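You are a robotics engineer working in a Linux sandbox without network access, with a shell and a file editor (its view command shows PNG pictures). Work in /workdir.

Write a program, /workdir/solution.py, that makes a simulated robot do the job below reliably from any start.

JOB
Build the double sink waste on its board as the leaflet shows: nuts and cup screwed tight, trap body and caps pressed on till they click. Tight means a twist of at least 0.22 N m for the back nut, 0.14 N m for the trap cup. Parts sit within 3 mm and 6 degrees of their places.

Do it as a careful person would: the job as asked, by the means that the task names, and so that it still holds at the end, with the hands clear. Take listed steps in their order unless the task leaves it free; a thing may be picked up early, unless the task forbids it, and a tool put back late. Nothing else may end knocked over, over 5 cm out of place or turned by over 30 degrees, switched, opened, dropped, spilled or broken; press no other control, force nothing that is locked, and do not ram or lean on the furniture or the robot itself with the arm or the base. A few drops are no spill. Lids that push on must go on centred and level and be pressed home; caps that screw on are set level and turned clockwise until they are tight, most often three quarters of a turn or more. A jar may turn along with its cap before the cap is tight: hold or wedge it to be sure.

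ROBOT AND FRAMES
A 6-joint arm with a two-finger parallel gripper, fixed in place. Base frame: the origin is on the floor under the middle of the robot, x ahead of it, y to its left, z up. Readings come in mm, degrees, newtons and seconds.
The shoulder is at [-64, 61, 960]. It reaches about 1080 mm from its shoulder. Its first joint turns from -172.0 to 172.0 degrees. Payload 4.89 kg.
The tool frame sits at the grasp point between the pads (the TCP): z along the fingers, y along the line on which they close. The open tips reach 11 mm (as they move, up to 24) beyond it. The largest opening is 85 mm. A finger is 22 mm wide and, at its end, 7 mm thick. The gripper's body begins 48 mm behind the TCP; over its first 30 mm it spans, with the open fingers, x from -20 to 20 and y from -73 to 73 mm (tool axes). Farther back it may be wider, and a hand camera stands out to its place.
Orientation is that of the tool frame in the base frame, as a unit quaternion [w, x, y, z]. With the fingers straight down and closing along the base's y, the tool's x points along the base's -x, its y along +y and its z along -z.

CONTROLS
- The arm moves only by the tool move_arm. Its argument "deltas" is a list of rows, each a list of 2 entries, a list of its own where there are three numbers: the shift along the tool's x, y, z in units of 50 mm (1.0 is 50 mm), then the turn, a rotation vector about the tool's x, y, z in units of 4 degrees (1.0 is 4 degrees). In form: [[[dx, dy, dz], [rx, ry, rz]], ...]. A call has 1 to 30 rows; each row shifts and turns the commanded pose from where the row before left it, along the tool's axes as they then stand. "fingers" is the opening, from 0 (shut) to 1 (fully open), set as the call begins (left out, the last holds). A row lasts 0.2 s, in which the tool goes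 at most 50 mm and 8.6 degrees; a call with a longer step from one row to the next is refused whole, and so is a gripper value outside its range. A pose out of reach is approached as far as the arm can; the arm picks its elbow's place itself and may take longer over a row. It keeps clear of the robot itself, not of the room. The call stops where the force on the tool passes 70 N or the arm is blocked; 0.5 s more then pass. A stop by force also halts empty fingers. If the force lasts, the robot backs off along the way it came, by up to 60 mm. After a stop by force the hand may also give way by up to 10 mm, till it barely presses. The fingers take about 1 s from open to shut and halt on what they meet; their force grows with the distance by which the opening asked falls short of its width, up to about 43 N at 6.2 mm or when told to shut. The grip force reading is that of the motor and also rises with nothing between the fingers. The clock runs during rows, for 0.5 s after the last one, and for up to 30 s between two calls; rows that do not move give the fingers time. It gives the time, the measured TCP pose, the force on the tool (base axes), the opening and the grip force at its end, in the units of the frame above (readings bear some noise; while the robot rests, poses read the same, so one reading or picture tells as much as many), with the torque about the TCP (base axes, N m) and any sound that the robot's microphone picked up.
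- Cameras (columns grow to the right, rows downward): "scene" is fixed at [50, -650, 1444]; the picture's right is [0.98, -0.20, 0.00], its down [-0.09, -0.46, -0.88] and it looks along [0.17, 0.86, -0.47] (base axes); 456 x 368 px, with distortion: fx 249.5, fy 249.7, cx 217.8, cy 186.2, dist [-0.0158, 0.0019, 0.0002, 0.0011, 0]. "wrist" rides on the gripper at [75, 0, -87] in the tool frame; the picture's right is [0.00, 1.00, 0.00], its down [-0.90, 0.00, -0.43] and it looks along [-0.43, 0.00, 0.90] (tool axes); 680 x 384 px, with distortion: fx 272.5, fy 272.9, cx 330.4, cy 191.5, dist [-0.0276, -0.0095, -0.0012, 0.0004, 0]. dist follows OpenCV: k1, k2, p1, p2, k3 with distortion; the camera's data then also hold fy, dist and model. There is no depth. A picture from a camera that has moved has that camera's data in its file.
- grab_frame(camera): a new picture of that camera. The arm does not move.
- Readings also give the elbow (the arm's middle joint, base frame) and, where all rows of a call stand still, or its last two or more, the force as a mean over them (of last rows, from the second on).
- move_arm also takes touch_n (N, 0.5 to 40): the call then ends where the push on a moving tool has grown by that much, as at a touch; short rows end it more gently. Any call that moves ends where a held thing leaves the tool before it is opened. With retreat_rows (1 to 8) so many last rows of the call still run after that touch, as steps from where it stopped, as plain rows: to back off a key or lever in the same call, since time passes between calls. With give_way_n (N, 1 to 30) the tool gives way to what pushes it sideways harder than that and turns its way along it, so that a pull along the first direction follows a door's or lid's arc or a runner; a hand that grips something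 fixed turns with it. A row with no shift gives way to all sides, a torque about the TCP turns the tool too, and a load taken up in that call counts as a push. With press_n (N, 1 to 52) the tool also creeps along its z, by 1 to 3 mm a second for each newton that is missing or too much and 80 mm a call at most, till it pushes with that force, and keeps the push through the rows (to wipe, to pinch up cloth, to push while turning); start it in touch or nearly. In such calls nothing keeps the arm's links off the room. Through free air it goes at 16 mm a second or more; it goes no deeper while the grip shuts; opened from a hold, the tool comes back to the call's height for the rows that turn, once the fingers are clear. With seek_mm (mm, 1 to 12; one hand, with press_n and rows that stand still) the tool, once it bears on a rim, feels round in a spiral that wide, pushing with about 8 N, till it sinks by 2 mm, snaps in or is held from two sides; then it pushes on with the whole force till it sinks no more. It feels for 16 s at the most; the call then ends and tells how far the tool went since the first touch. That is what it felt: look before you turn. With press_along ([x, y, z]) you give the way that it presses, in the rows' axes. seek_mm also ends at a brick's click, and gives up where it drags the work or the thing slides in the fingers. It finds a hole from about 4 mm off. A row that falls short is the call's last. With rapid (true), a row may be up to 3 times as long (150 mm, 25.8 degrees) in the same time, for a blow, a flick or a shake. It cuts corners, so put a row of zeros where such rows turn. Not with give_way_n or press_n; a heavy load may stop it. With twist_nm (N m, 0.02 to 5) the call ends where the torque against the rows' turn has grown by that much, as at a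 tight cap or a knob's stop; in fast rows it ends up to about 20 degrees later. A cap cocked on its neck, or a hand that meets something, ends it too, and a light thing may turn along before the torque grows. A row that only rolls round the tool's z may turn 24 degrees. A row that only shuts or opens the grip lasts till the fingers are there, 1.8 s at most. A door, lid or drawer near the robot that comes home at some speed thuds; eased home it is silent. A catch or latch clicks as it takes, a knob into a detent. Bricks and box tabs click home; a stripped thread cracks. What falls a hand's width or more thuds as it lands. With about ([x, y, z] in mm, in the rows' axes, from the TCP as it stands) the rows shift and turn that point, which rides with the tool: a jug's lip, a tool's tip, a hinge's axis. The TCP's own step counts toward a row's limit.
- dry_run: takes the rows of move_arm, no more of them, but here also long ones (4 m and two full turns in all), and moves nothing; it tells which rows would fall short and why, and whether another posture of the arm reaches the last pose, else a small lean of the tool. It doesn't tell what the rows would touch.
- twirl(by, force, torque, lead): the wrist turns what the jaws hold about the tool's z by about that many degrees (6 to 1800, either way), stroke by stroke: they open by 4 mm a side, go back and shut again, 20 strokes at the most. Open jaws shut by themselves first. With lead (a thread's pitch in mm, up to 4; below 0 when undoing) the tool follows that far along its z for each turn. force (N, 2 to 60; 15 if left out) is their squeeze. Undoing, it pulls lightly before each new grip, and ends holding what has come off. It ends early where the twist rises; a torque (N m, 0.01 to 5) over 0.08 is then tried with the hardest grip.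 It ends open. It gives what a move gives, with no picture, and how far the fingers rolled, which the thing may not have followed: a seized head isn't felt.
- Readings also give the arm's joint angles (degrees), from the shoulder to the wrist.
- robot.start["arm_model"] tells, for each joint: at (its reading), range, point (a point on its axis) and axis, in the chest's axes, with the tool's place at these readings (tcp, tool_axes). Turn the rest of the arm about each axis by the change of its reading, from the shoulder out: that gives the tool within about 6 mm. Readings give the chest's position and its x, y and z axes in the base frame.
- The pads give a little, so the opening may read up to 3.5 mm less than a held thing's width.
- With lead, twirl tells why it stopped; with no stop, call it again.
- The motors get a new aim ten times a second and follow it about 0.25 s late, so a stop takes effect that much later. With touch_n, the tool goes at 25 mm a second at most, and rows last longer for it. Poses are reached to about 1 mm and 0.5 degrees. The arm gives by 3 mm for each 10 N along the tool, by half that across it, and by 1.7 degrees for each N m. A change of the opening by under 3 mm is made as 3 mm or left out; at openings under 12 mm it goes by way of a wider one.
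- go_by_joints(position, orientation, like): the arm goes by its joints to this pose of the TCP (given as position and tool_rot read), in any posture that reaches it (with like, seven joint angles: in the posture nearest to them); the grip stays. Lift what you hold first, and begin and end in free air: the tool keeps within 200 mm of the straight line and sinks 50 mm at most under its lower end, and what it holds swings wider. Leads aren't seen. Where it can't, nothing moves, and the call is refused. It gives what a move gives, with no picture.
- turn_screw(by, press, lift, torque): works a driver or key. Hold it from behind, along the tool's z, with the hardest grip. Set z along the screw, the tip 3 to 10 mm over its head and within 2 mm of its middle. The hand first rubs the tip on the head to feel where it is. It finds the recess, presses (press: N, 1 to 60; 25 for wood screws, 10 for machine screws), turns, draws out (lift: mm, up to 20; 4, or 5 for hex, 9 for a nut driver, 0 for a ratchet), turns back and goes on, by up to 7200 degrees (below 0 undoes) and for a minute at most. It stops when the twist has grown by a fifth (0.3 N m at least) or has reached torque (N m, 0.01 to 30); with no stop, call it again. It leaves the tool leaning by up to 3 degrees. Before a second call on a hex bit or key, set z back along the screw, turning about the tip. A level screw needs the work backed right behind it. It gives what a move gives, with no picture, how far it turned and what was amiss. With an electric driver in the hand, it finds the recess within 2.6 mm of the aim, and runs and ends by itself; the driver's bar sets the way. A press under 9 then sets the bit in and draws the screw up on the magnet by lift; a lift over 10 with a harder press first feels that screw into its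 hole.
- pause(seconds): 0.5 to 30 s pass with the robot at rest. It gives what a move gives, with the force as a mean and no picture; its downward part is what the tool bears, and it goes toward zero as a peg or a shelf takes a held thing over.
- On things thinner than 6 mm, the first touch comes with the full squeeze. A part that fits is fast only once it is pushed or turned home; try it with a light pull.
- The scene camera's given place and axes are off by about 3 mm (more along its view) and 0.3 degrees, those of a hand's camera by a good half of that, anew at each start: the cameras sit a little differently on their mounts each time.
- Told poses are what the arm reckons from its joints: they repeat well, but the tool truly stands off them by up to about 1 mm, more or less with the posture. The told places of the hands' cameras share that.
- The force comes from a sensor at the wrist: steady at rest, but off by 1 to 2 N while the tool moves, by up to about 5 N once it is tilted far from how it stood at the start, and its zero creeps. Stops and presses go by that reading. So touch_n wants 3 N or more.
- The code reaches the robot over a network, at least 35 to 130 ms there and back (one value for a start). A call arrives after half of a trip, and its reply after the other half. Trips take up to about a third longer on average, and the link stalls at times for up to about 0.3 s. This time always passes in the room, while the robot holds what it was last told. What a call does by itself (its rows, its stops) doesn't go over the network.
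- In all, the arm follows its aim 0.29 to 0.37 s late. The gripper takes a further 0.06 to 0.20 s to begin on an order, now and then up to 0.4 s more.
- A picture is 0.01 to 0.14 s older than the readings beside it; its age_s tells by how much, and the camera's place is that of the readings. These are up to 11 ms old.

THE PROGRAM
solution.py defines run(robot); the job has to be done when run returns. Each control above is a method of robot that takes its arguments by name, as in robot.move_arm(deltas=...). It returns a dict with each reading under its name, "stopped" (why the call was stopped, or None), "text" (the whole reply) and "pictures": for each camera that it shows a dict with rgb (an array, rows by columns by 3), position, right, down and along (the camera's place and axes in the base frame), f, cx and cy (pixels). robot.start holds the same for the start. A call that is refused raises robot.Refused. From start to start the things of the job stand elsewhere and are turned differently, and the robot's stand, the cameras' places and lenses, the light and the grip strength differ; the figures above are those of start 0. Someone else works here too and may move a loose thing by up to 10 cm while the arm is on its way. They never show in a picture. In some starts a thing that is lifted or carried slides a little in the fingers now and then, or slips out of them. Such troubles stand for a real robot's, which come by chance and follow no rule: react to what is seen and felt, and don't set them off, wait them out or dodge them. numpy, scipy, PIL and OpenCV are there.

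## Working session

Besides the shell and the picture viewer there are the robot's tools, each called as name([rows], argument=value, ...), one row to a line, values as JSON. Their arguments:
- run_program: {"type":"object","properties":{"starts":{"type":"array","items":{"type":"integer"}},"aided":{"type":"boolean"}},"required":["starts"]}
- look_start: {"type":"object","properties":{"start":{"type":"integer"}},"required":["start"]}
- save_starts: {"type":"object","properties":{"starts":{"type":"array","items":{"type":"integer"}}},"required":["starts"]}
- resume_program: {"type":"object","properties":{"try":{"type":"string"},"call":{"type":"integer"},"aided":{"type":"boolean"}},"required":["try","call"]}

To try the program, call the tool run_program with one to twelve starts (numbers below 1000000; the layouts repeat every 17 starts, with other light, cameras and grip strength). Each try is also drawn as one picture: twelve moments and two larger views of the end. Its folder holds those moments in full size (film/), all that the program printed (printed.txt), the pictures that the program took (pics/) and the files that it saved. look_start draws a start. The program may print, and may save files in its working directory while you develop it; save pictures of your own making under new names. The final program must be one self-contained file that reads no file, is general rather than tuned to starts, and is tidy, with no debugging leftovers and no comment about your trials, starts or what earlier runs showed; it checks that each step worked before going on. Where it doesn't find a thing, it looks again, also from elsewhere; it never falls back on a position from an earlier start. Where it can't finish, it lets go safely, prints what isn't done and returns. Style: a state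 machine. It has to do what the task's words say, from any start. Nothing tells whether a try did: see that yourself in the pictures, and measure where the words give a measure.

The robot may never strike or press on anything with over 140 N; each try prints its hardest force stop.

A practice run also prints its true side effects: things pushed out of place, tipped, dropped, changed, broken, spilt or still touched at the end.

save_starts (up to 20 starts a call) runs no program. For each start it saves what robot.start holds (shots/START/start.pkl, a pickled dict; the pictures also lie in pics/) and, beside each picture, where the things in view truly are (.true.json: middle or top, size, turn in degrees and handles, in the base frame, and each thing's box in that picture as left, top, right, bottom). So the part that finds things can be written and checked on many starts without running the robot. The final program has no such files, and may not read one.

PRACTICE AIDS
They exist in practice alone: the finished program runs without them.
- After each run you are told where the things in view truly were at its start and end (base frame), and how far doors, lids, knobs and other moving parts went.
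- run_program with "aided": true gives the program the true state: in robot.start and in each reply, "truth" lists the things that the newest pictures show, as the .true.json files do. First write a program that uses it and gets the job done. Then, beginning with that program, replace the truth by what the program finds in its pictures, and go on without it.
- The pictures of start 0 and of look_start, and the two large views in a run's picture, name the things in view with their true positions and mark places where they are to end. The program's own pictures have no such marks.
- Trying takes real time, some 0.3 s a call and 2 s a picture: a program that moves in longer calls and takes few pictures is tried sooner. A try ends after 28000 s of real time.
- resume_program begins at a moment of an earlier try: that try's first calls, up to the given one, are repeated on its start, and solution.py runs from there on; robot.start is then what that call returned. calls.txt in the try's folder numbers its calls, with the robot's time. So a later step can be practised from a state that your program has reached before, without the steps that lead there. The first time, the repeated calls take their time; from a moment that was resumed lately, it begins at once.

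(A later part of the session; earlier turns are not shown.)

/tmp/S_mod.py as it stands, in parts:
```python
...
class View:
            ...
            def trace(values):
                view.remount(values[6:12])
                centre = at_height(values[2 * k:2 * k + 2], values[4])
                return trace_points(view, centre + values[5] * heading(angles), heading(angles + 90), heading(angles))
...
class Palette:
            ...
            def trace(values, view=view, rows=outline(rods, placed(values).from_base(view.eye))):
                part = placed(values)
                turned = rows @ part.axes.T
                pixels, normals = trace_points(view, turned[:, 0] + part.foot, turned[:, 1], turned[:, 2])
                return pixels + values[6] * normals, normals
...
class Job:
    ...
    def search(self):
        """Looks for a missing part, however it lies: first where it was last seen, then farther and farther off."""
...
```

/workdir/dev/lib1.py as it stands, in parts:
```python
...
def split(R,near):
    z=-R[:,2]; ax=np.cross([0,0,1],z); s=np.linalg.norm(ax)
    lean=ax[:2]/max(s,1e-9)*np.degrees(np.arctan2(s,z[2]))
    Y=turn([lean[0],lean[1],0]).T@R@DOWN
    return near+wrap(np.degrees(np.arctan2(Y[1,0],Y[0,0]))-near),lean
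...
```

View /workdir/runs/042_start87/film.png

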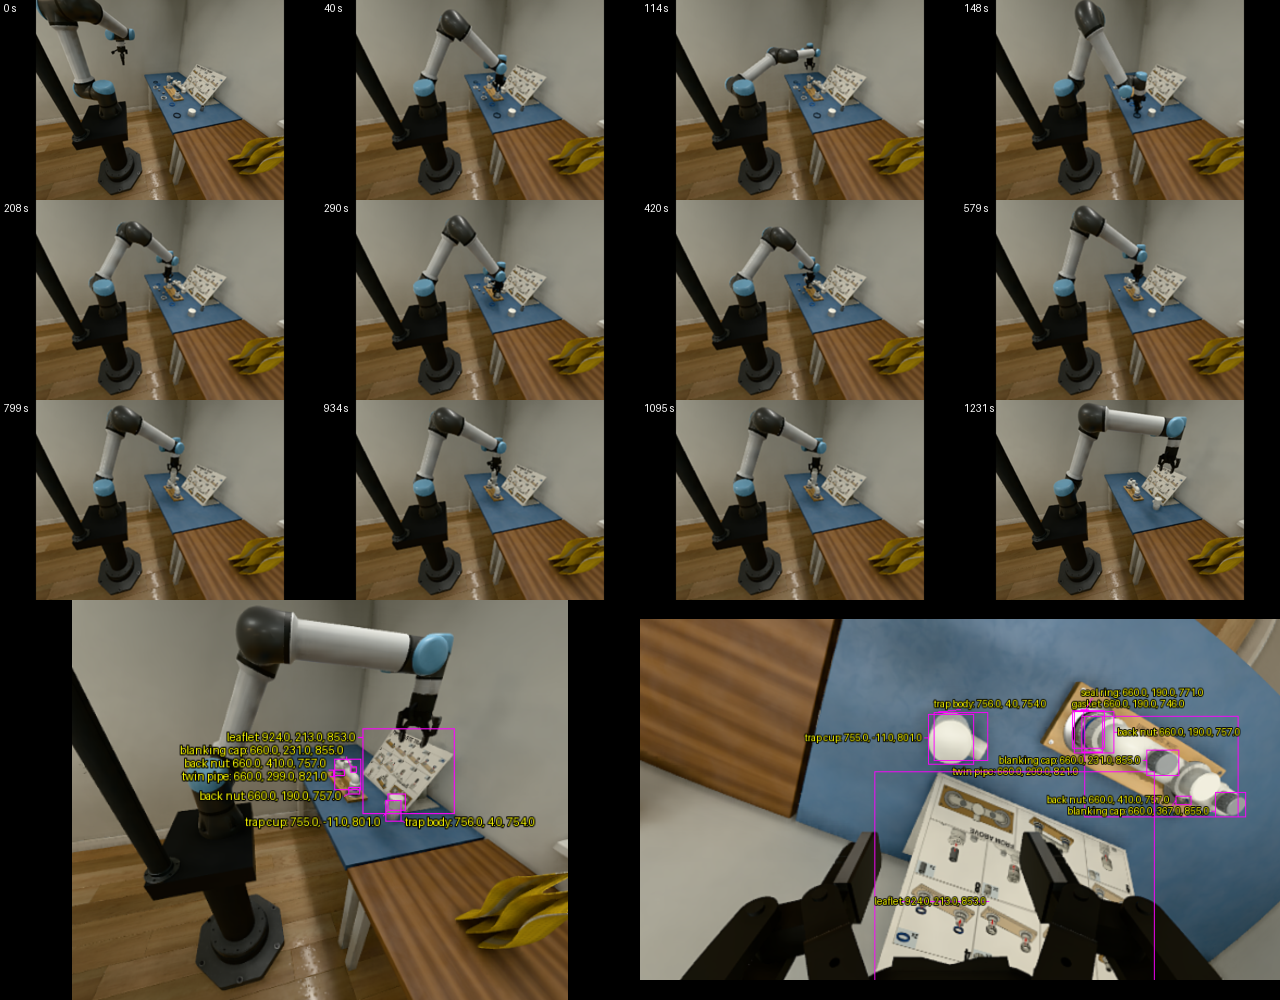

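```bash
cd /workdir && cat > /tmp/t30.py <<'P'
import glob,re,collections
import numpy as np
st=collections.defaultdict(list)
for f in sorted(glob.glob('runs/0[34]*/trace.txt')):
    L=open(f).read().split('\n')
    for i,l in enumerate(L):
        if l.startswith('== put_on'):
            k=l[10:].strip()
            for j in range(i+1,min(i+25,len(L))):
                if L[j].startswith('=='): break
                m=re.search(r'lower slack .* err \[(.*)\] (\w+)',L[j])
                if m:
                    e=[float(x) for x in m.group(1).split(',')]
                    st[k].append((e[2],f.split('/')[1]))
                if 'seek_mm' in L[j]: print(f.split('/')[1],k,e,L[j][5:].replace("{'press_n': 8, 'seek_mm': 5}",'').replace('the tool went since the first touch','')[:170])
for k,v in st.items():
    z=np.array([a for a,_ in v]); print(k,len(z),np.percentile(z,[0,5,25,50,75,95,100]).round(1),[ (a,b) for a,b in sorted(v)[-4:]])
P
python /tmp/t30.py; grep -h "pop" runs/*/trace.txt | wc -l; grep -l "pop" runs/*/trace.txt
```

```text
032_start51 seal ring [550.1 460.3 719.3] [0.11, 0.44, 29.0]  517.2 n3  [659.1, 510.1, 789.1] y41.0 l0.9 F [ 0.2 -0.5  6.7] Mz 0.03 g 51.2   {'': [-0.9, -0.9, -0.4]}
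032_start55 back nut [814.4 -27.2 719.2] [0.76, 0.45, 11.8]  204.5 n3  [710.6, 140.2, 779.9] y-2.2 l0.8 F [-1.7 -1.4  7.5] Mz 0.01 g 58.3  row 3: it sank and bears again, or is held from two sides {'': [-0.1, 0.0, 0.0]}
032_start55 blanking cap [610.8 149.  719.2] [0.27, -0.25, 14.1]  500.0 n3  [710.1, 181.9, 873.4] y11.4 l0.2 F [-1.1 -0.3  4. ] Mz 0.02 g 26.6  row 3: it sank and bears again, or is held from two sides {'': [0.1, 0.0, -0.9], 'heard': '
032_start56 back nut [825.5 -58.5 719.8] [0.52, -0.32, 12.4]  348.8 n3  [609.3, 360.1, 780.0] y5.0 l0.1 F [ 0.4 -0.3  6.1] Mz -0.03 g 57.2   {'': [-0.1, 0.0, -0.2]}
032_start56 seal ring [512.2 531.1 719.8] [-0.23, 0.44, 28.8]  488.7 n3  [609.5, 359.1, 789.8] y48.2 l0.8 F [ 0.3 -1.5  5.2] Mz 0.01 g 51.2  row 3: it sank and bears again, or is held from two sides {'': [-0.4, -1.2, 0.0]}
032_start57 dip tube [830.2  30.9 719.9] [0.25, 0.27, 23.0]  699.5 n3  [609.3, 298.9, 950.8] y52.2 l0.1 F [-0.8 -0.8  4.5] Mz 0.03 g 27.9  row 3: it sank and bears again, or is held from two sides {'': [-0.7, -0.4, -18.7]}
033_start52 blanking cap [574.3 535.7 719.8] [0.77, 0.5, 14.9]  597.7 n3  [713.0, 417.4, 875.3] y85.9 l0.5 F [-0.8 -0.4  7.5] Mz 0.0 g 26.3   {'': [3.7, -1.5, 0.4]}
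033_start61 back nut [552.   58.  720.5] [0.49, 0.21, 13.3]  332.3 n3  [709.6, 290.5, 780.7] y10.7 l0.1 F [-1.6 -1.9  4.9] Mz 0.02 g 58.0  row 3: it sank and bears again, or is held from two sides {'': [-0.8, -0.7, -7.5]}
033_start61 twin pipe [834.4 401.1 720.5] [0.74, 0.46, 25.8]  608.8 n3  [709.8, 401.3, 874.6] y-3.3 l1.0 F [ 0.6 -0.3  4.2] Mz -0.03 g 38.8  row 3: it sank and bears again, or is held from two sides {'': [-0.5, -0.4, -19.8]}
033_start62 twin pipe [879.  241.4 719.5] [-0.46, -0.37, 6.7]  499.8 n3  [759.1, 249.0, 874.6] y-0.5 l0.3 F [-0.7  0.5  5.8] Mz -0.2 g 38.7  row 3: it sank and bears again, or is held from two sides {'': [-0.4, -0.9, -0.1]}
033_start62 twin pipe [879.  241.4 719.5] [-0.46, -0.37, 6.7]  510.6 n3  [760.1, 249.2, 873.7] y1.5 l0.4 F [-0.7 -0.1  5.7] Mz -0.18 g 38.7  row 3: it sank and bears again, or is held from two sides {'': [1.0, 0.0, -0.6]}
033_start62 dip tube [ 718.6 -160.8  719.5] [0.11, -0.43, 22.8]  718.9 n3  [761.5, 248.2, 949.6] y-13.3 l0.4 F [0.1 0.8 6.6] Mz 0.03 g 28.4   {'': [1.1, -1.3, 0.1]}
033_start65 blanking cap [ 639.8 -146.2  719. ] [0.08, -0.01, 14.6]  541.0 n3  [710.7, 131.2, 873.0] y-17.5 l0.1 F [-0.3  0.1  3.9] Mz 0.02 g 26.5  row 3: it sank and bears again, or is held from two sides {'': [0.1, -0.2, -0.9], 'heard':
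033_start66 back nut [530.7 408.4 720. ] [0.11, 0.29, 11.9]  286.2 n3  [660.1, 189.8, 781.7] y38.4 l0.4 F [-2.  -0.7  7. ] Mz 0.02 g 57.7  row 3: it sank and bears again, or is held from two sides {'': [-0.1, -0.1, 0.0]}
033_start66 blanking cap [554.3 549.2 720. ] [0.14, -0.27, 21.1] 1157.8 n3  [655.2, 231.9, 891.9] y87.6 l0.0 F [-0.1 -0.3  7.5] Mz 0.01 g 26.5   {'': [-4.7, 0.2, -0.3]}
033_start66 blanking cap [554.3 549.2 720. ] [0.14, -0.27, 21.1] 1174.7 n3  [660.0, 235.3, 891.8] y87.0 l0.3 F [-0.4 -0.8  7.5] Mz 0.01 g 26.5   {'': [4.8, 3.3, -0.1]}
033_start66 blanking cap [553.9 555.7 720. ] [0.14, -0.29, 21.0] 1225.8 n3  [654.7, 235.3, 892.2] y87.7 l0.8 F [ 0.5 -0.7  7.4] Mz -0.02 g 26.5   {'': [-5.1, 4.1, -0.2]}
033_start66 blanking cap [553.9 555.7 720. ] [0.14, -0.29, 21.0] 1242.8 n3  [651.6, 240.0, 891.9] y87.6 l0.6 F [-0.1 -0.8  7.5] Mz -0.02 g 26.5   {'': [-3.1, 4.6, -0.1]}
033_start66 blanking cap [555.1 555.4 720. ] [-0.17, 0.28, 21.2] 1295.1 n3  [651.9, 238.5, 891.3] y87.7 l0.6 F [ 0.3 -0.7  7.5] Mz -0.02 g 26.5   {'': [-7.3, 6.9, -0.2]}
033_start66 blanking cap [555.1 555.4 720. ] [-0.17, 0.28, 21.2] 1312.0 n3  [649.4, 242.9, 891.4] y87.7 l0.4 F [-0.3 -0.6  7.4] Mz -0.02 g 26.5   {'': [-2.7, 4.3, 0.0]}
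033_start66 blanking cap [554.9 555.3 720. ] [0.13, 0.29, 21.0] 1364.6 n3  [654.7, 229.7, 892.1] y88.1 l0.5 F [-0.3 -0.2  7.3] Mz -0.02 g 26.5   {'': [-5.0, -2.3, -0.3]}
033_start66 blanking cap [554.9 555.3 720. ] [0.13, 0.29, 21.0] 1381.5 n3  [651.6, 234.1, 892.1] y88.7 l0.2 F [-0.3 -0.9  7.4] Mz -0.01 g 26.5   {'': [-2.9, 4.4, 0.0]}
033_start66 blanking cap [554.1 555.9 720. ] [0.44, -0.52, 20.9] 1433.3 n3  [663.7, 235.2, 891.6] y87.7 l0.3 F [-0.9 -0.9  7.5] Mz -0.01 g 26.5   {'': [4.0, 3.5, 0.2]}
033_start66 blanking cap [554.1 555.9 720. ] [0.44, -0.52, 20.9] 1450.2 n3  [664.9, 241.2, 891.4] y87.7 l0.1 F [-0.9 -1.   7.7] Mz 0.0 g 26.5   {'': [1.2, 6.4, -0.3]}
033_start66 blanking cap [553.6 555.2 720. ] [0.28, -0.09, 21.1] 1502.0 n3  [654.8, 229.8, 892.0] y87.0 l0.5 F [ 0.1 -0.7  7.6] Mz -0.02 g 26.5   {'': [-5.2, -1.9, -0.1]}
033_start66 blanking cap [553.6 555.2 720. ] [0.28, -0.09, 21.1] 1519.0 n3  [654.0, 234.7, 892.1] y87.1 l0.2 F [-0.4 -1.4  7.7] Mz -0.03 g 26.5   {'': [-0.5, 5.1, 0.3]}
033_start66 blanking cap [555.1 554.5 720. ] [0.61, -0.03, 21.0] 1570.2 n3  [653.6, 229.7, 892.2] y87.4 l0.4 F [-0.1 -0.7  7.6] Mz -0.02 g 26.5   {'': [-6.0, -2.8, -0.3]}
033_start66 blanking cap [555.1 554.5 720. ] [0.61, -0.03, 21.0] 1587.2 n3  [649.1, 232.8, 891.9] y88.2 l0.4 F [ 0.1 -1.4  7.6] Mz -0.01 g 26.5   {'': [-4.7, 3.0, -0.1]}
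033_start66 blanking cap [554.7 554.7 720. ] [0.37, 0.23, 20.9] 1639.0 n3  [665.6, 234.4, 891.5] y87.9 l0.3 F [-0.6 -0.8  7.5] Mz -0.01 g 26.5   {'': [5.7, 2.3, -0.1]}
033_start66 blanking cap [554.7 554.7 720. ] [0.37, 0.23, 20.9] 1655.9 n3  [665.4, 239.6, 891.4] y87.6 l0.3 F [-0.2 -0.8  7.5] Mz 0.01 g 26.5   {'': [-0.3, 5.5, 0.0]}
035_start58 back nut [636.7 -19.3 719. ] [0.44, 0.27, 12.9]  312.4 n3  [759.8, 239.8, 779.4] y-5.5 l0.9 F [0.2 0.1 6.6] Mz 0.07 g 57.7   {'': [-0.3, 0.0, -0.6]}
035_start58 seal ring [581.6 189.7 719. ] [0.44, 0.12, 29.2]  536.1 n3  [760.1, 240.0, 788.0] y17.6 l1.2 F [-0.2  0.5  6.5] Mz -0.01 g 52.1   {'': [-0.9, -0.6, -0.7]}
035_start58 blanking cap [680.1 502.2 719. ] [-0.2, 0.82, 16.7]  709.1 n3  [762.2, 424.3, 886.5] y-1.0 l0.1 F [0.  0.4 7.6] Mz 0.02 g 26.7   {'': [1.6, 5.2, 0.3]}
035_start58 blanking cap [680.1 502.2 719. ] [-0.2, 0.82, 16.7]  726.0 n3  [759.2, 428.7, 886.0] y-1.0 l0.1 F [0.3 0.6 7.7] Mz 0.0 g 26.7   {'': [-3.1, 4.4, -0.3]}
035_start58 blanking cap [655.7 500.6 719. ] [-0.35, 0.04, 16.6]  774.4 n3  [765.5, 416.1, 887.0] y40.1 l0.4 F [0.1 0.5 7.6] Mz 0.0 g 26.7   {'': [5.1, -2.5, 0.0]}
035_start58 blanking cap [655.7 500.6 719. ] [-0.35, 0.04, 16.6]  791.3 n3  [771.0, 415.9, 887.0] y40.1 l0.3 F [-0.   0.6  7.7] Mz -0.01 g 26.7   {'': [5.6, -0.1, 0.0]}
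035_start58 blanking cap [654.8 500.5 719. ] [-0.03, 0.76, 17.0]  838.5 n3  [762.2, 423.7, 887.3] y40.6 l0.3 F [-0.1  0.2  7.6] Mz -0.01 g 26.7   {'': [2.0, 5.1, 0.2]}
035_start58 blanking cap [654.8 500.5 719. ] [-0.03, 0.76, 17.0]  855.4 n3  [762.3, 429.7, 887.2] y40.6 l0.0 F [0.  0.3 7.6] Mz -0.01 g 26.7   {'': [0.1, 5.9, 0.0]}
035_start58 blanking cap [654.7 501.2 719. ] [0.33, 0.43, 16.8]  903.0 n3  [758.0, 424.0, 887.3] y40.0 l0.1 F [-0.1 -0.1  7.7] Mz 0.0 g 26.7   {'': [-2.8, 4.5, -0.1]}
035_start58 blanking cap [654.7 501.2 719. ] [0.33, 0.43, 16.8]  919.8 n3  [757.6, 429.9, 887.6] y40.0 l0.1 F [-0.2 -0.1  7.7] Mz -0.03 g 26.7   {'': [-0.8, 5.9, 0.0]}
035_start58 blanking cap [654.5 501.4 719. ] [0.19, 1.03, 17.0]  967.5 n3  [760.1, 425.1, 887.5] y40.0 l0.0 F [-0.  -0.1  7.7] Mz 0.0 g 26.7   {'': [-1.0, 5.6, 0.0]}
035_start58 blanking cap [654.5 501.4 719. ] [0.19, 1.03, 17.0]  984.3 n3  [755.6, 427.7, 887.1] y40.0 l0.3 F [0.1 0.  7.8] Mz 0.0 g 26.7   {'': [-4.9, 2.3, -0.2]}
035_start58 blanking cap [655.4 499.9 719. ] [0.89, -0.6, 16.8] 1044.8 n3  [766.6, 417.8, 887.0] y40.0 l0.4 F [-0.  -0.2  7.5] Mz 0.0 g 26.7   {'': [5.3, -0.1, 0.0]}
035_start58 blanking cap [655.4 499.9 719. ] [0.89, -0.6, 16.8] 1061.7 n3  [771.9, 417.3, 886.8] y40.0 l0.4 F [-0.   0.   7.8] Mz 0.0 g 26.7   {'': [5.1, -0.5, -0.1]}
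035_start58 blanking cap [654.9 502.  719. ] [-0.22, 0.06, 17.0] 1109.6 n3  [759.4, 424.8, 887.2] y40.0 l0.0 F [ 0.1 -0.4  7.5] Mz -0.01 g 26.7   {'': [-0.7, 5.6, 0.1]}
035_start58 blanking cap [654.9 502.  719. ] [-0.22, 0.06, 17.0] 1126.5 n3  [758.6, 430.3, 887.1] y39.9 l0.2 F [-0.1 -0.4  7.7] Mz -0.02 g 26.7   {'': [-0.6, 5.6, 0.0]}
035_start58 blanking cap [654.3 501.9 719. ] [0.15, -0.1, 16.7] 1174.4 n3  [764.5, 420.4, 886.9] y40.5 l0.3 F [-0.4 -0.3  7.7] Mz -0.01 g 26.0   {'': [4.5, 2.6, 0.0]}
035_start58 blanking cap [654.3 501.9 719. ] [0.15, -0.1, 16.7] 1191.2 n3  [770.2, 420.4, 886.9] y40.5 l0.2 F [-0.6  0.2  7.9] Mz -0.02 g 26.0   {'': [5.7, 0.0, -0.2]}
035_start58 blanking cap [654.1 500.9 719. ] [0.07, -0.27, 16.8] 1238.5 n3  [766.8, 418.3, 886.5] y40.5 l0.3 F [-0.3  0.   8. ] Mz -0.03 g 26.0   {'': [6.1, 0.1, 0.0]}
035_start58 blanking cap [654.1 500.9 719. ] [0.07, -0.27, 16.8] 1255.5 n3  [772.3, 418.3, 886.4] y40.5 l0.3 F [-0.4  0.1  8.1] Mz -0.02 g 26.0   {'': [5.2, 0.3, 0.1]}
035_start66 blanking cap [481.  495.4 719.9] [-0.4, 0.27, 14.5]  593.0 n3  [659.5, 230.8, 874.9] y87.4 l0.1 F [-0.3 -0.3  3.4] Mz 0.02 g 26.9  row 3: it sank and bears again, or is held from two sides {'': [0.2, -0.2, -0.9], 'heard': 
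035_start67 twin pipe [818.1 306.7 719.7] [0.02, -0.3, 20.1]  524.4 n3  [710.4, 299.8, 872.7] y0.2 l0.3 F [-0.5 -1.6  4.8] Mz -0.03 g 38.8  row 3: it sank and bears again, or is held from two sides {'': [-0.4, -1.4, 0.1]}
035_start67 blanking cap [640.9 452.5 719.7] [0.09, 0.32, 14.7]  593.5 n3  [711.3, 369.6, 875.5] y-22.6 l0.5 F [-0.8 -2.4  6.6] Mz 0.03 g 26.9  row 3: it sank and bears again, or is held from two sides {'': [1.8, 0.0, -0.4], 'heard': 
035_start69 seal ring [607.3 176.8 719.6] [0.52, -0.23, 28.8]  466.5 n3  [709.8, 240.9, 789.8] y43.4 l0.8 F [-0.1  2.3  7.3] Mz 0.01 g 51.7  row 3: it sank and bears again, or is held from two sides {'': [-0.9, 0.7, -0.1]}
035_start69 seal ring [568.7 660.2 719.6] [0.2, 0.58, 28.1]  511.1 n3  [710.0, 459.5, 789.5] y53.2 l1.6 F [-0.8  1.4  7.4] Mz 0.0 g 51.9  row 3: it sank and bears again, or is held from two sides {'': [-0.5, -0.6, -1.7]}
039_start70 seal ring [-0.1, 0.49, 28.9]  454.5 n3  [661.7, 189.7, 789.2] y3.7 l0.6 F [-0.6  0.6  5.9] Mz 0.02 g 51.5  row 3: it sank and bears again, or is held from two sides {'': [-0.1, -1.0, -0.4]}
039_start70 blanking cap [-0.39, -0.02, 14.8]  602.7 n3  [660.5, 232.5, 874.3] y18.6 l0.3 F [-0.3  1.   3.2] Mz 0.01 g 26.7  row 3: it sank and bears again, or is held from two sides {'': [-0.2, -0.1, -0.8], 'heard':
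039_start72 blanking cap [-0.37, 0.32, 14.4]  585.8 n3  [712.5, 316.0, 874.5] y-85.4 l0.5 F [ 0.8 -1.7  7.8] Mz -0.01 g 26.7   {'': [3.2, -1.6, 0.3]}
039_start73 seal ring [0.12, -0.01, 28.8]  435.7 n3  [610.1, 139.5, 790.6] y12.9 l0.6 F [-0.   1.3  5.9] Mz 0.0 g 51.1  row 3: it sank and bears again, or is held from two sides {'': [-1.0, -0.5, 0.0]}
039_start74 back nut [0.6, 0.54, 12.2]  410.6 n3  [609.6, 409.6, 780.8] y29.9 l0.7 F [-1.3  0.6  6.6] Mz -0.02 g 57.6  row 3: it sank and bears again, or is held from two sides {'': [-0.2, -0.1, 0.0]}
039_start74 seal ring [0.04, 0.13, 28.7]  521.1 n3  [610.3, 190.8, 790.2] y17.5 l0.4 F [0.2 2.  5.5] Mz 0.01 g 51.9  row 3: it sank and bears again, or is held from two sides {'': [-0.4, 1.2, 0.1]}
039_start75 back nut [0.58, -0.44, 12.5]  298.0 n3  [760.9, 240.0, 780.6] y-5.4 l0.3 F [-2.5 -1.2  4.4] Mz 0.02 g 57.6  row 3: it sank and bears again, or is held from two sides {'': [-1.1, 0.0, -6.9]}
039_start75 seal ring [0.23, 0.32, 28.8]  520.4 n3  [760.6, 239.7, 789.6] y15.4 l0.6 F [-0.3 -1.6  6. ] Mz -0.01 g 52.0  row 3: it sank and bears again, or is held from two sides {'': [-0.4, -1.1, 0.1]}
040_start55 seal ring [0.2, 0.66, 6.9]  842.4 n3  [709.6, 359.6, 792.2] y20.0 l0.7 F [-1.7 -1.4  8.3] Mz 0.01 g 50.8  row 3: it sank and bears again, or is held from two sides {'': [-0.6, -1.0, 0.0]}
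040_start55 seal ring [0.2, 0.66, 6.9]  849.1 n3  [709.5, 360.5, 792.2] y20.0 l0.7 F [-0.5  0.6  8.2] Mz 0.01 g 50.8  row 3: it sank and bears again, or is held from two sides {'': [0.0, 1.1, 0.0]}
040_start61 blanking cap [0.2, -0.15, 14.7] 1381.2 n3  [711.2, 331.3, 876.6] y25.8 l0.7 F [-0.4 -1.3  7.2] Mz 0.03 g 26.8  row 3: it sank and bears again, or is held from two sides {'': [0.8, -2.3, 0.5]}
040_start61 blanking cap [0.51, -0.4, 14.8] 1497.9 n3  [706.4, 469.6, 876.0] y37.4 l0.8 F [ 0.6 -1.   7.7] Mz 0.01 g 26.8  row 3: it sank and bears again, or is held from two sides {'': [-3.4, 0.5, 0.0], 'heard': '
041_start62 seal ring [0.31, 0.07, 28.9]  935.4 n3  [759.7, 139.2, 788.6] y0.1 l0.5 F [-0.5 -0.5  5.5] Mz 0.0 g 51.3  row 3: it sank and bears again, or is held from two sides {'': [-0.7, -1.0, -0.1]}
041_start62 twin pipe [-0.33, -0.33, 27.7] 1379.1 n3  [763.0, 255.0, 896.2] y0.1 l0.2 F [0.2 0.3 6.2] Mz -0.01 g 38.7   {'': [2.7, 4.9, -0.2]}
041_start62 twin pipe [-0.33, -0.33, 27.7] 1388.8 n3  [766.2, 255.8, 890.4] y-0.9 l3.9 F [0.  1.  5.8] Mz 0.03 g 38.7  row 3: it sank and bears again, or is held from two sides {'': [3.3, 1.0, -5.8]}
041_start66 blanking cap [-0.44, -0.04, 14.4] 1843.5 n3  [659.9, 230.3, 875.7] y87.2 l0.3 F [-0.9 -1.1  7.2] Mz -0.01 g 26.9   {'': [0.5, -1.6, 0.1]}
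042_start78 seal ring [1.13, 0.14, 22.3]  589.1 n3  [710.3, 510.5, 789.5] y52.5 l0.1 F [1.6 1.5 5.8] Mz -0.01 g 52.0  row 3: it sank and bears again, or is held from two sides {'': [0.3, 1.1, 0.1]}
042_start78 dip tube [-0.33, 0.48, 23.2]  777.7 n3  [711.5, 396.4, 950.8] y9.4 l1.1 F [-0.4  0.4  7. ] Mz 0.03 g 27.6   {'': [3.0, -4.3, 1.0]}
042_start79 blanking cap [0.23, -0.29, 14.5]  563.4 n3  [760.4, 182.0, 874.5] y-0.6 l0.4 F [-0.7 -0.4  4.2] Mz 0.01 g 26.8  row 3: it sank and bears again, or is held from two sides {'': [0.2, 0.0, -0.9], 'heard': '
042_start81 seal ring [-0.02, 0.04, 29.2]  501.1 n3  [659.7, 188.8, 790.5] y55.9 l0.7 F [-1.6  0.   6.1] Mz 0.0 g 51.8  row 3: it sank and bears again, or is held from two sides {'': [-1.1, -0.2, 0.0]}
042_start83 back nut [0.42, -0.05, 12.2]  345.4 n3  [659.7, 189.6, 779.7] y38.2 l0.8 F [ 0.1 -0.2  6.7] Mz 0.01 g 57.6  row 3: it sank and bears again, or is held from two sides {'': [-0.2, -0.1, -0.1]}
042_start87 back nut [0.1, 0.2, 12.3]  370.3 n3  [659.9, 409.3, 779.7] y45.2 l0.2 F [0.1 0.8 6.9] Mz 0.02 g 57.9  row 3: it sank and bears again, or is held from two sides {'': [0.0, 0.0, -0.2]}
042_start87 trap cup [0.02, 0.18, 7.6]  741.5 n3  [656.1, 300.9, 958.5] y-11.0 l0.9 F [0.3 0.2 7.8] Mz 0.02 g 57.3   {'': [-5.2, 1.9, 1.1], 'heard': 'pop'}
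042_start87 trap cup [0.02, 0.18, 7.6]  758.4 n3  [651.2, 300.6, 958.8] y-12.1 l1.1 F [ 1.8 -1.6  7.8] Mz 0.01 g 57.3   {'': [-4.7, -0.3, 0.3]}
gasket [547.3 331.9 719.3] 1 [-0.1 -0.1 -0.1 -0.1 -0.1 -0.1 -0.1] [(-0.1, '032_start51')]
gasket [575.7 579.1 719.3] 1 [0.5 0.5 0.5 0.5 0.5 0.5 0.5] [(0.5, '032_start51')]
back nut [591.6  93.3 719.3] 1 [4.6 4.6 4.6 4.6 4.6 4.6 4.6] [(4.6, '032_start51')]
back nut [596.  718.7 719.3] 1 [4.5 4.5 4.5 4.5 4.5 4.5 4.5] [(4.5, '032_start51')]
seal ring [527.7 248.6 719.3] 1 [3.8 3.8 3.8 3.8 3.8 3.8 3.8] [(3.8, '032_start51')]
< truncated lines 85-186 >
...tart62')]
gasket [674.8 620.4 719.5] 1 [0.1 0.1 0.1 0.1 0.1 0.1 0.1] [(0.1, '033_start62')]
back nut [631.4 285.  719.5] 1 [4.6 4.6 4.6 4.6 4.6 4.6 4.6] [(4.6, '033_start62')]
back nut [790.3 456.4 719.5] 1 [4.3 4.3 4.3 4.3 4.3 4.3 4.3] [(4.3, '033_start62')]
seal ring [621.8 -38.6 719.5] 1 [3.9 3.9 3.9 3.9 3.9 3.9 3.9] [(3.9, '033_start62')]
seal ring [579.9 433.  719.5] 1 [4.1 4.1 4.1 4.1 4.1 4.1 4.1] [(4.1, '033_start62')]
twin pipe [879.  241.4 719.5] 1 [6.7 6.7 6.7 6.7 6.7 6.7 6.7] [(6.7, '033_start62')]
blanking cap [674.5 124.7 719.5] 1 [4.5 4.5 4.5 4.5 4.5 4.5 4.5] [(4.5, '033_start62')]
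blanking cap [790.7 -62.6 719.5] 1 [4.4 4.4 4.4 4.4 4.4 4.4 4.4] [(4.4, '033_start62')]
trap body [705.1 465.1 719.5] 1 [4. 4. 4. 4. 4. 4. 4.] [(4.0, '033_start62')]
dip tube [ 718.6 -160.8  719.5] 1 [22.8 22.8 22.8 22.8 22.8 22.8 22.8] [(22.8, '033_start62')]
trap cup [889.5  51.9 719.5] 1 [4.5 4.5 4.5 4.5 4.5 4.5 4.5] [(4.5, '033_start62')]
gasket [546.7 418.8 719.2] 1 [0.5 0.5 0.5 0.5 0.5 0.5 0.5] [(0.5, '033_start64')]
gasket [570.7 647.7 719.2] 1 [0.4 0.4 0.4 0.4 0.4 0.4 0.4] [(0.4, '033_start64')]
back nut [ 747.  -110.1  719.2] 1 [4.7 4.7 4.7 4.7 4.7 4.7 4.7] [(4.7, '033_start64')]
back nut [703.7 585.7 719.2] 1 [4.6 4.6 4.6 4.6 4.6 4.6 4.6] [(4.6, '033_start64')]
seal ring [527.  282.7 719.2] 1 [3.9 3.9 3.9 3.9 3.9 3.9 3.9] [(3.9, '033_start64')]
seal ring [621.1 513.1 719.2] 1 [4. 4. 4. 4. 4. 4. 4.] [(4.0, '033_start64')]
twin pipe [659.3  75.4 719.2] 1 [4. 4. 4. 4. 4. 4. 4.] [(4.0, '033_start64')]
blanking cap [491.2 353.5 719.2] 1 [4.3 4.3 4.3 4.3 4.3 4.3 4.3] [(4.3, '033_start64')]
blanking cap [714.6   0.9 719.2] 1 [4.3 4.3 4.3 4.3 4.3 4.3 4.3] [(4.3, '033_start64')]
trap body [537.2 535.5 719.2] 1 [4.1 4.1 4.1 4.1 4.1 4.1 4.1] [(4.1, '033_start64')]
dip tube [649.6 -22.5 719.2] 1 [4.3 4.3 4.3 4.3 4.3 4.3 4.3] [(4.3, '033_start64')]
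trap cup [772.  202.5 719.2] 1 [4.1 4.1 4.1 4.1 4.1 4.1 4.1] [(4.1, '033_start64')]
gasket [588.3 218.7 719. ] 1 [0.1 0.1 0.1 0.1 0.1 0.1 0.1] [(0.1, '033_start65')]
gasket [597.3 372.5 719. ] 1 [-0.4 -0.4 -0.4 -0.4 -0.4 -0.4 -0.4] [(-0.4, '033_start65')]
back nut [ 799.  -174.3  719. ] 1 [4.7 4.7 4.7 4.7 4.7 4.7 4.7] [(4.7, '033_start65')]
back nut [804.3 421.9 719. ] 1 [4.5 4.5 4.5 4.5 4.5 4.5 4.5] [(4.5, '033_start65')]
seal ring [624.5  72.3 719. ] 1 [4. 4. 4. 4. 4. 4. 4.] [(4.0, '033_start65')]
seal ring [572.6 555.4 719. ] 1 [4.1 4.1 4.1 4.1 4.1 4.1 4.1] [(4.1, '033_start65')]
twin pipe [823.3 224.8 719. ] 1 [4.3 4.3 4.3 4.3 4.3 4.3 4.3] [(4.3, '033_start65')]
blanking cap [ 639.8 -146.2  719. ] 1 [14.6 14.6 14.6 14.6 14.6 14.6 14.6] [(14.6, '033_start65')]
blanking cap [722.8 425.4 719. ] 1 [4.3 4.3 4.3 4.3 4.3 4.3 4.3] [(4.3, '033_start65')]
trap body [785.7 538.1 719. ] 1 [4.2 4.2 4.2 4.2 4.2 4.2 4.2] [(4.2, '033_start65')]
dip tube [ 771.6 -101.2  719. ] 1 [4.5 4.5 4.5 4.5 4.5 4.5 4.5] [(4.5, '033_start65')]
trap cup [778.8 -15.2 719. ] 1 [4.3 4.3 4.3 4.3 4.3 4.3 4.3] [(4.3, '033_start65')]
gasket [520.7 200.9 720. ] 1 [-0.3 -0.3 -0.3 -0.3 -0.3 -0.3 -0.3] [(-0.3, '033_start66')]
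gasket [682.3 592.9 720. ] 1 [-0.3 -0.3 -0.3 -0.3 -0.3 -0.3 -0.3] [(-0.3, '033_start66')]
back nut [530.7 408.4 720. ] 1 [11.9 11.9 11.9 11.9 11.9 11.9 11.9] [(11.9, '033_start66')]
back nut [815.8  -1.6 720. ] 1 [4.7 4.7 4.7 4.7 4.7 4.7 4.7] [(4.7, '033_start66')]
seal ring [569.1 -28.3 720. ] 1 [4.3 4.3 4.3 4.3 4.3 4.3 4.3] [(4.3, '033_start66')]
seal ring [600.4 662.9 720. ] 1 [4.1 4.1 4.1 4.1 4.1 4.1 4.1] [(4.1, '033_start66')]
twin pipe [756.6 283.8 720. ] 1 [3.9 3.9 3.9 3.9 3.9 3.9 3.9] [(3.9, '033_start66')]
blanking cap [481.9 494.4 720. ] 1 [4.5 4.5 4.5 4.5 4.5 4.5 4.5] [(4.5, '033_start66')]
blanking cap [554.3 549.2 720. ] 1 [21.1 21.1 21.1 21.1 21.1 21.1 21.1] [(21.1, '033_start66')]
blanking cap [553.9 555.7 720. ] 1 [21. 21. 21. 21. 21. 21. 21.] [(21.0, '033_start66')]
blanking cap [555.1 555.4 720. ] 1 [21.2 21.2 21.2 21.2 21.2 21.2 21.2] [(21.2, '033_start66')]
blanking cap [554.9 555.3 720. ] 1 [21. 21. 21. 21. 21. 21. 21.] [(21.0, '033_start66')]
blanking cap [554.1 555.9 720. ] 1 [20.9 20.9 20.9 20.9 20.9 20.9 20.9] [(20.9, '033_start66')]
blanking cap [553.6 555.2 720. ] 1 [21.1 21.1 21.1 21.1 21.1 21.1 21.1] [(21.1, '033_start66')]
blanking cap [555.1 554.5 720. ] 1 [21. 21. 21. 21. 21. 21. 21.] [(21.0, '033_start66')]
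blanking cap [554.7 554.7 720. ] 1 [20.9 20.9 20.9 20.9 20.9 20.9 20.9] [(20.9, '033_start66')]
gasket [564.6 406.7 719.7] 1 [-0.2 -0.2 -0.2 -0.2 -0.2 -0.2 -0.2] [(-0.2, '033_start67')]
gasket [795.5  58.6 719.7] 1 [-0.1 -0.1 -0.1 -0.1 -0.1 -0.1 -0.1] [(-0.1, '033_start67')]
back nut [603.2 108.4 719.7] 1 [4.6 4.6 4.6 4.6 4.6 4.6 4.6] [(4.6, '033_start67')]
back nut [665.7 632.1 719.7] 1 [4.3 4.3 4.3 4.3 4.3 4.3 4.3] [(4.3, '033_start67')]
seal ring [892.4  38.  719.7] 1 [4. 4. 4. 4. 4. 4. 4.] [(4.0, '033_start67')]
seal ring [743.4 564.6 719.7] 1 [3.9 3.9 3.9 3.9 3.9 3.9 3.9] [(3.9, '033_start67')]
twin pipe [818.3 307.1 719.7] 1 [4.1 4.1 4.1 4.1 4.1 4.1 4.1] [(4.1, '033_start67')]
blanking cap [603.  194.4 719.7] 1 [4.6 4.6 4.6 4.6 4.6 4.6 4.6] [(4.6, '033_start67')]
gasket [635.1  87.2 720. ] 1 [-0. -0. -0. -0. -0. -0. -0.] [(-0.0, '035_start52')]
gasket [704.1 644.9 720. ] 1 [-0.3 -0.3 -0.3 -0.3 -0.3 -0.3 -0.3] [(-0.3, '035_start52')]
back nut [773.  122.3 720. ] 1 [4.5 4.5 4.5 4.5 4.5 4.5 4.5] [(4.5, '035_start52')]
back nut [685.7 565.  720. ] 1 [4.4 4.4 4.4 4.4 4.4 4.4 4.4] [(4.41, '035_start52')]
seal ring [606.3 176.7 720. ] 1 [4.1 4.1 4.1 4.1 4.1 4.1 4.1] [(4.1, '035_start52')]
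seal ring [567.6 661.2 720. ] 1 [4. 4. 4. 4. 4. 4. 4.] [(4.0, '035_start52')]
twin pipe [817.5 317.6 720. ] 1 [4. 4. 4. 4. 4. 4. 4.] [(4.0, '035_start52')]
blanking cap [620.6 426.4 720. ] 1 [4.4 4.4 4.4 4.4 4.4 4.4 4.4] [(4.4, '035_start52')]
blanking cap [573.7 535.8 720. ] 1 [4.3 4.3 4.3 4.3 4.3 4.3 4.3] [(4.3, '035_start52')]
trap body [903.4  64.9 720. ] 1 [4.2 4.2 4.2 4.2 4.2 4.2 4.2] [(4.2, '035_start52')]
dip tube [611.8 248.9 720. ] 1 [4.2 4.2 4.2 4.2 4.2 4.2 4.2] [(4.2, '035_start52')]
trap cup [829.8   2.7 720. ] 1 [4.3 4.3 4.3 4.3 4.3 4.3 4.3] [(4.3, '035_start52')]
gasket [692.8  99.7 719. ] 1 [-0.1 -0.1 -0.1 -0.1 -0.1 -0.1 -0.1] [(-0.1, '035_start58')]
gasket [601.1 541.9 719. ] 1 [0.7 0.7 0.7 0.7 0.7 0.7 0.7] [(0.7, '035_start58')]
back nut [636.7 -19.3 719. ] 1 [12.9 12.9 12.9 12.9 12.9 12.9 12.9] [(12.9, '035_start58')]
back nut [700.2 585.8 719. ] 1 [4.6 4.6 4.6 4.6 4.6 4.6 4.6] [(4.6, '035_start58')]
seal ring [581.6 189.7 719. ] 1 [29.2 29.2 29.2 29.2 29.2 29.2 29.2] [(29.2, '035_start58')]
seal ring [610.6 680.4 719. ] 1 [4.1 4.1 4.1 4.1 4.1 4.1 4.1] [(4.1, '035_start58')]
twin pipe [865.3 415.6 719. ] 1 [4.3 4.3 4.3 4.3 4.3 4.3 4.3] [(4.3, '035_start58')]
blanking cap [630.3 322.9 719. ] 1 [4.6 4.6 4.6 4.6 4.6 4.6 4.6] [(4.6, '035_start58')]
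blanking cap [680.1 502.2 719. ] 1 [16.7 16.7 16.7 16.7 16.7 16.7 16.7] [(16.7, '035_start58')]
blanking cap [655.7 500.6 719. ] 1 [16.6 16.6 16.6 16.6 16.6 16.6 16.6] [(16.6, '035_start58')]
blanking cap [654.8 500.5 719. ] 1 [17. 17. 17. 17. 17. 17. 17.] [(17.0, '035_start58')]
blanking cap [654.7 501.2 719. ] 1 [16.8 16.8 16.8 16.8 16.8 16.8 16.8] [(16.8, '035_start58')]
blanking cap [654.5 501.4 719. ] 1 [17. 17. 17. 17. 17. 17. 17.] [(17.0, '035_start58')]
blanking cap [655.4 499.9 719. ] 1 [16.8 16.8 16.8 16.8 16.8 16.8 16.8] [(16.8, '035_start58')]
blanking cap [654.9 502.  719. ] 1 [17. 17. 17. 17. 17. 17. 17.] [(17.0, '035_start58')]
blanking cap [654.3 501.9 719. ] 1 [16.7 16.7 16.7 16.7 16.7 16.7 16.7] [(16.7, '035_start58')]
blanking cap [654.1 500.9 719. ] 1 [16.8 16.8 16.8 16.8 16.8 16.8 16.8] [(16.8, '035_start58')]
gasket [623.7 358.2 719.7] 1 [0. 0. 0. 0. 0. 0. 0.] [(0.0, '035_start63')]
gasket [762.5 159.3 719.7] 1 [0.3 0.3 0.3 0.3 0.3 0.3 0.3] [(0.3, '035_start63')]
back nut [803.9  70.3 719.7] 1 [4.5 4.5 4.5 4.5 4.5 4.5 4.5] [(4.5, '035_start63')]
back nut [840.9 -24.7 719.7] 1 [4.5 4.5 4.5 4.5 4.5 4.5 4.5] [(4.5, '035_start63')]
seal ring [644.9 223.7 719.7] 1 [3.9 3.9 3.9 3.9 3.9 3.9 3.9] [(3.9, '035_start63')]
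seal ring [910.2 130.5 719.7] 1 [3.9 3.9 3.9 3.9 3.9 3.9 3.9] [(3.9, '035_start63')]
twin pipe [879.3 388.5 719.7] 1 [4.2 4.2 4.2 4.2 4.2 4.2 4.2] [(4.2, '035_start63')]
blanking cap [673.1 444.2 719.7] 1 [4.4 4.4 4.4 4.4 4.4 4.4 4.4] [(4.4, '035_start63')]
blanking cap [629.1 519.2 719.7] 1 [4.4 4.4 4.4 4.4 4.4 4.4 4.4] [(4.4, '035_start63')]
trap body [596.  634.3 719.7] 1 [4.2 4.2 4.2 4.2 4.2 4.2 4.2] [(4.2, '035_start63')]
dip tube [836.5 163.1 719.7] 1 [4.1 4.1 4.1 4.1 4.1 4.1 4.1] [(4.1, '035_start63')]
trap cup [643.8  88.2 719.7] 1 [4.3 4.3 4.3 4.3 4.3 4.3 4.3] [(4.3, '035_start63')]
gasket [546.8 418.1 719. ] 1 [0.4 0.4 0.4 0.4 0.4 0.4 0.4] [(0.4, '035_start64')]
gasket [571.3 647.3 719. ] 1 [-0.1 -0.1 -0.1 -0.1 -0.1 -0.1 -0.1] [(-0.1, '035_start64')]
back nut [ 747.  -109.7  719. ] 1 [4.6 4.6 4.6 4.6 4.6 4.6 4.6] [(4.6, '035_start64')]
back nut [703.6 586.2 719. ] 1 [4.7 4.7 4.7 4.7 4.7 4.7 4.7] [(4.7, '035_start64')]
seal ring [527.1 282.7 719. ] 1 [3.8 3.8 3.8 3.8 3.8 3.8 3.8] [(3.8, '035_start64')]
seal ring [622.  513.3 719. ] 1 [3.6 3.6 3.6 3.6 3.6 3.6 3.6] [(3.6, '035_start64')]
twin pipe [539.6  76.4 719. ] 1 [4. 4. 4. 4. 4. 4. 4.] [(4.0, '035_start64')]
blanking cap [491.7 352.7 719. ] 1 [4.4 4.4 4.4 4.4 4.4 4.4 4.4] [(4.4, '035_start64')]
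blanking cap [715.1   1.2 719. ] 1 [4.5 4.5 4.5 4.5 4.5 4.5 4.5] [(4.5, '035_start64')]
trap body [537.4 535.  719. ] 1 [4.2 4.2 4.2 4.2 4.2 4.2 4.2] [(4.2, '035_start64')]
dip tube [649.2 -21.6 719. ] 1 [4.3 4.3 4.3 4.3 4.3 4.3 4.3] [(4.3, '035_start64')]
trap cup [772.  202.7 719. ] 1 [4.4 4.4 4.4 4.4 4.4 4.4 4.4] [(4.4, '035_start64')]
gasket [520.5 200.9 719.9] 1 [0.1 0.1 0.1 0.1 0.1 0.1 0.1] [(0.1, '035_start66')]
gasket [682.7 592.7 719.9] 1 [0.2 0.2 0.2 0.2 0.2 0.2 0.2] [(0.2, '035_start66')]
back nut [531.  408.3 719.9] 1 [4.5 4.5 4.5 4.5 4.5 4.5 4.5] [(4.5, '035_start66')]
back nut [816.1  -2.4 719.9] 1 [4.7 4.7 4.7 4.7 4.7 4.7 4.7] [(4.7, '035_start66')]
seal ring [569.1 -29.2 719.9] 1 [4.1 4.1 4.1 4.1 4.1 4.1 4.1] [(4.1, '035_start66')]
seal ring [600.1 663.  719.9] 1 [3.8 3.8 3.8 3.8 3.8 3.8 3.8] [(3.8, '035_start66')]
twin pipe [756.7 284.1 719.9] 1 [4. 4. 4. 4. 4. 4. 4.] [(4.0, '035_start66')]
blanking cap [481.  495.4 719.9] 1 [14.5 14.5 14.5 14.5 14.5 14.5 14.5] [(14.5, '035_start66')]
blanking cap [555.1 548.5 719.9] 1 [4.3 4.3 4.3 4.3 4.3 4.3 4.3] [(4.3, '035_start66')]
trap body [538.3 734.5 719.9] 1 [3.7 3.7 3.7 3.7 3.7 3.7 3.7] [(3.7, '035_start66')]
dip tube [707.6 -34.4 719.9] 1 [4.3 4.3 4.3 4.3 4.3 4.3 4.3] [(4.3, '035_start66')]
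trap cup [542.5 107.4 719.9] 1 [4.7 4.7 4.7 4.7 4.7 4.7 4.7] [(4.7, '035_start66')]
gasket [563.9 406.7 719.7] 1 [-0.3 -0.3 -0.3 -0.3 -0.3 -0.3 -0.3] [(-0.3, '035_start67')]
gasket [795.5  57.7 719.7] 1 [-0.2 -0.2 -0.2 -0.2 -0.2 -0.2 -0.2] [(-0.2, '035_start67')]
back nut [603.2 107.8 719.7] 1 [4.3 4.3 4.3 4.3 4.3 4.3 4.3] [(4.3, '035_start67')]
back nut [664.4 630.5 719.7] 1 [4.5 4.5 4.5 4.5 4.5 4.5 4.5] [(4.5, '035_start67')]
seal ring [892.9  37.2 719.7] 1 [3.9 3.9 3.9 3.9 3.9 3.9 3.9] [(3.9, '035_start67')]
seal ring [742.5 564.9 719.7] 1 [3.7 3.7 3.7 3.7 3.7 3.7 3.7] [(3.7, '035_start67')]
twin pipe [818.1 306.7 719.7] 1 [20.1 20.1 20.1 20.1 20.1 20.1 20.1] [(20.1, '035_start67')]
blanking cap [602.5 194.7 719.7] 1 [4.5 4.5 4.5 4.5 4.5 4.5 4.5] [(4.5, '035_start67')]
blanking cap [640.9 452.5 719.7] 1 [14.7 14.7 14.7 14.7 14.7 14.7 14.7] [(14.7, '035_start67')]
trap body [623.3 524.2 719.7] 1 [4. 4. 4. 4. 4. 4. 4.] [(4.0, '035_start67')]
dip tube [572.1  26.9 719.7] 1 [4.4 4.4 4.4 4.4 4.4 4.4 4.4] [(4.4, '035_start67')]
trap cup [696.6  73.  719.7] 1 [4.1 4.1 4.1 4.1 4.1 4.1 4.1] [(4.1, '035_start67')]
gasket [546.7 332.2 719.6] 1 [-0.1 -0.1 -0.1 -0.1 -0.1 -0.1 -0.1] [(-0.1, '035_start68')]
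gasket [575.8 579.3 719.6] 1 [0.6 0.6 0.6 0.6 0.6 0.6 0.6] [(0.6, '035_start68')]
back nut [591.5  93.7 719.6] 1 [4.6 4.6 4.6 4.6 4.6 4.6 4.6] [(4.6, '035_start68')]
back nut [596.  719.  719.6] 1 [4.5 4.5 4.5 4.5 4.5 4.5 4.5] [(4.5, '035_start68')]
seal ring [527.6 248.3 719.6] 1 [4. 4. 4. 4. 4. 4. 4.] [(4.0, '035_start68')]
seal ring [514.7 422.3 719.6] 1 [4.3 4.3 4.3 4.3 4.3 4.3 4.3] [(4.3, '035_start68')]
twin pipe [772.6 420.6 719.6] 1 [3.8 3.8 3.8 3.8 3.8 3.8 3.8] [(3.8, '035_start68')]
blanking cap [671.4 143.3 719.6] 1 [4.2 4.2 4.2 4.2 4.2 4.2 4.2] [(4.2, '035_start68')]
blanking cap [571.  499.8 719.6] 1 [4.5 4.5 4.5 4.5 4.5 4.5 4.5] [(4.5, '035_start68')]
trap body [732.3  85.3 719.6] 1 [4.3 4.3 4.3 4.3 4.3 4.3 4.3] [(4.3, '035_start68')]
dip tube [743.6 224.1 719.6] 1 [4.3 4.3 4.3 4.3 4.3 4.3 4.3] [(4.3, '035_start68')]
trap cup [827.9 121.5 719.6] 1 [4.5 4.5 4.5 4.5 4.5 4.5 4.5] [(4.5, '035_start68')]
gasket [636.2  88.4 719.6] 1 [-0. -0. -0. -0. -0. -0. -0.] [(-0.0, '035_start69')]
gasket [705.5 644.3 719.6] 1 [-0.3 -0.3 -0.3 -0.3 -0.3 -0.3 -0.3] [(-0.3, '035_start69')]
back nut [774.  122.4 719.6] 1 [4.4 4.4 4.4 4.4 4.4 4.4 4.4] [(4.4, '035_start69')]
back nut [686.  565.4 719.6] 1 [4.6 4.6 4.6 4.6 4.6 4.6 4.6] [(4.6, '035_start69')]
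seal ring [607.3 176.8 719.6] 1 [28.8 28.8 28.8 28.8 28.8 28.8 28.8] [(28.8, '035_start69')]
seal ring [568.7 660.2 719.6] 1 [28.1 28.1 28.1 28.1 28.1 28.1 28.1] [(28.1, '035_start69')]
twin pipe [818.4 317.3 719.6] 1 [3.9 3.9 3.9 3.9 3.9 3.9 3.9] [(3.9, '035_start69')]
blanking cap [621.5 426.1 719.6] 1 [4.4 4.4 4.4 4.4 4.4 4.4 4.4] [(4.4, '035_start69')]
blanking cap [575.7 535.4 719.6] 1 [4.2 4.2 4.2 4.2 4.2 4.2 4.2] [(4.2, '035_start69')]
trap body [905.1  63.8 719.6] 1 [4.2 4.2 4.2 4.2 4.2 4.2 4.2] [(4.2, '035_start69')]
dip tube [612.8 249.  719.6] 1 [4. 4. 4. 4. 4. 4. 4.] [(4.0, '035_start69')]
trap cup [830.8   2.7 719.6] 1 [4.6 4.6 4.6 4.6 4.6 4.6 4.6] [(4.6, '035_start69')]
gasket 54 [-0.9 -0.5 -0.3 -0.1  0.2  0.6  0.8] [(0.6, '040_start55'), (0.6, '040_start61'), (0.7, '039_start72'), (0.8, '041_start66')]
back nut 55 [ 4.1  4.2  4.4  4.5  4.6 12.2 12.5] [(12.2, '039_start74'), (12.2, '042_start83'), (12.3, '042_start87'), (12.5, '039_start75')]
seal ring 54 [ 3.6  3.8  3.9  4.1  4.2 28.8 29.2] [(28.8, '039_start75'), (28.9, '039_start70'), (28.9, '041_start62'), (29.2, '042_start81')]
twin pipe 27 [ 3.8  3.8  4.   4.1  4.2  4.7 27.7] [(4.3, '042_start84'), (4.6, '039_start76'), (4.8, '042_start81'), (27.7, '041_start62')]
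blanking cap 47 [-0.4  3.1  4.2  4.4  4.6 14.6 14.8] [(14.5, '042_start79'), (14.7, '040_start61'), (14.8, '039_start70'), (14.8, '040_start61')]
trap body 23 [0.4 3.4 4.  4.1 4.2 4.4 5.7] [(4.4, '042_start79'), (4.4, '042_start86'), (4.4, '042_start89'), (5.7, '042_start82')]
dip tube 21 [ 1.9  4.   4.3  4.3  4.4  4.9 23.2] [(4.5, '042_start82'), (4.6, '039_start72'), (4.9, '040_start61'), (23.2, '042_start78')]
trap cup 23 [2.4 3.8 4.2 4.3 4.4 4.6 7.6] [(4.5, '041_start62'), (4.5, '042_start89'), (4.6, '039_start76'), (7.6, '042_start87')]
1
runs/042_start87/trace.txt
```

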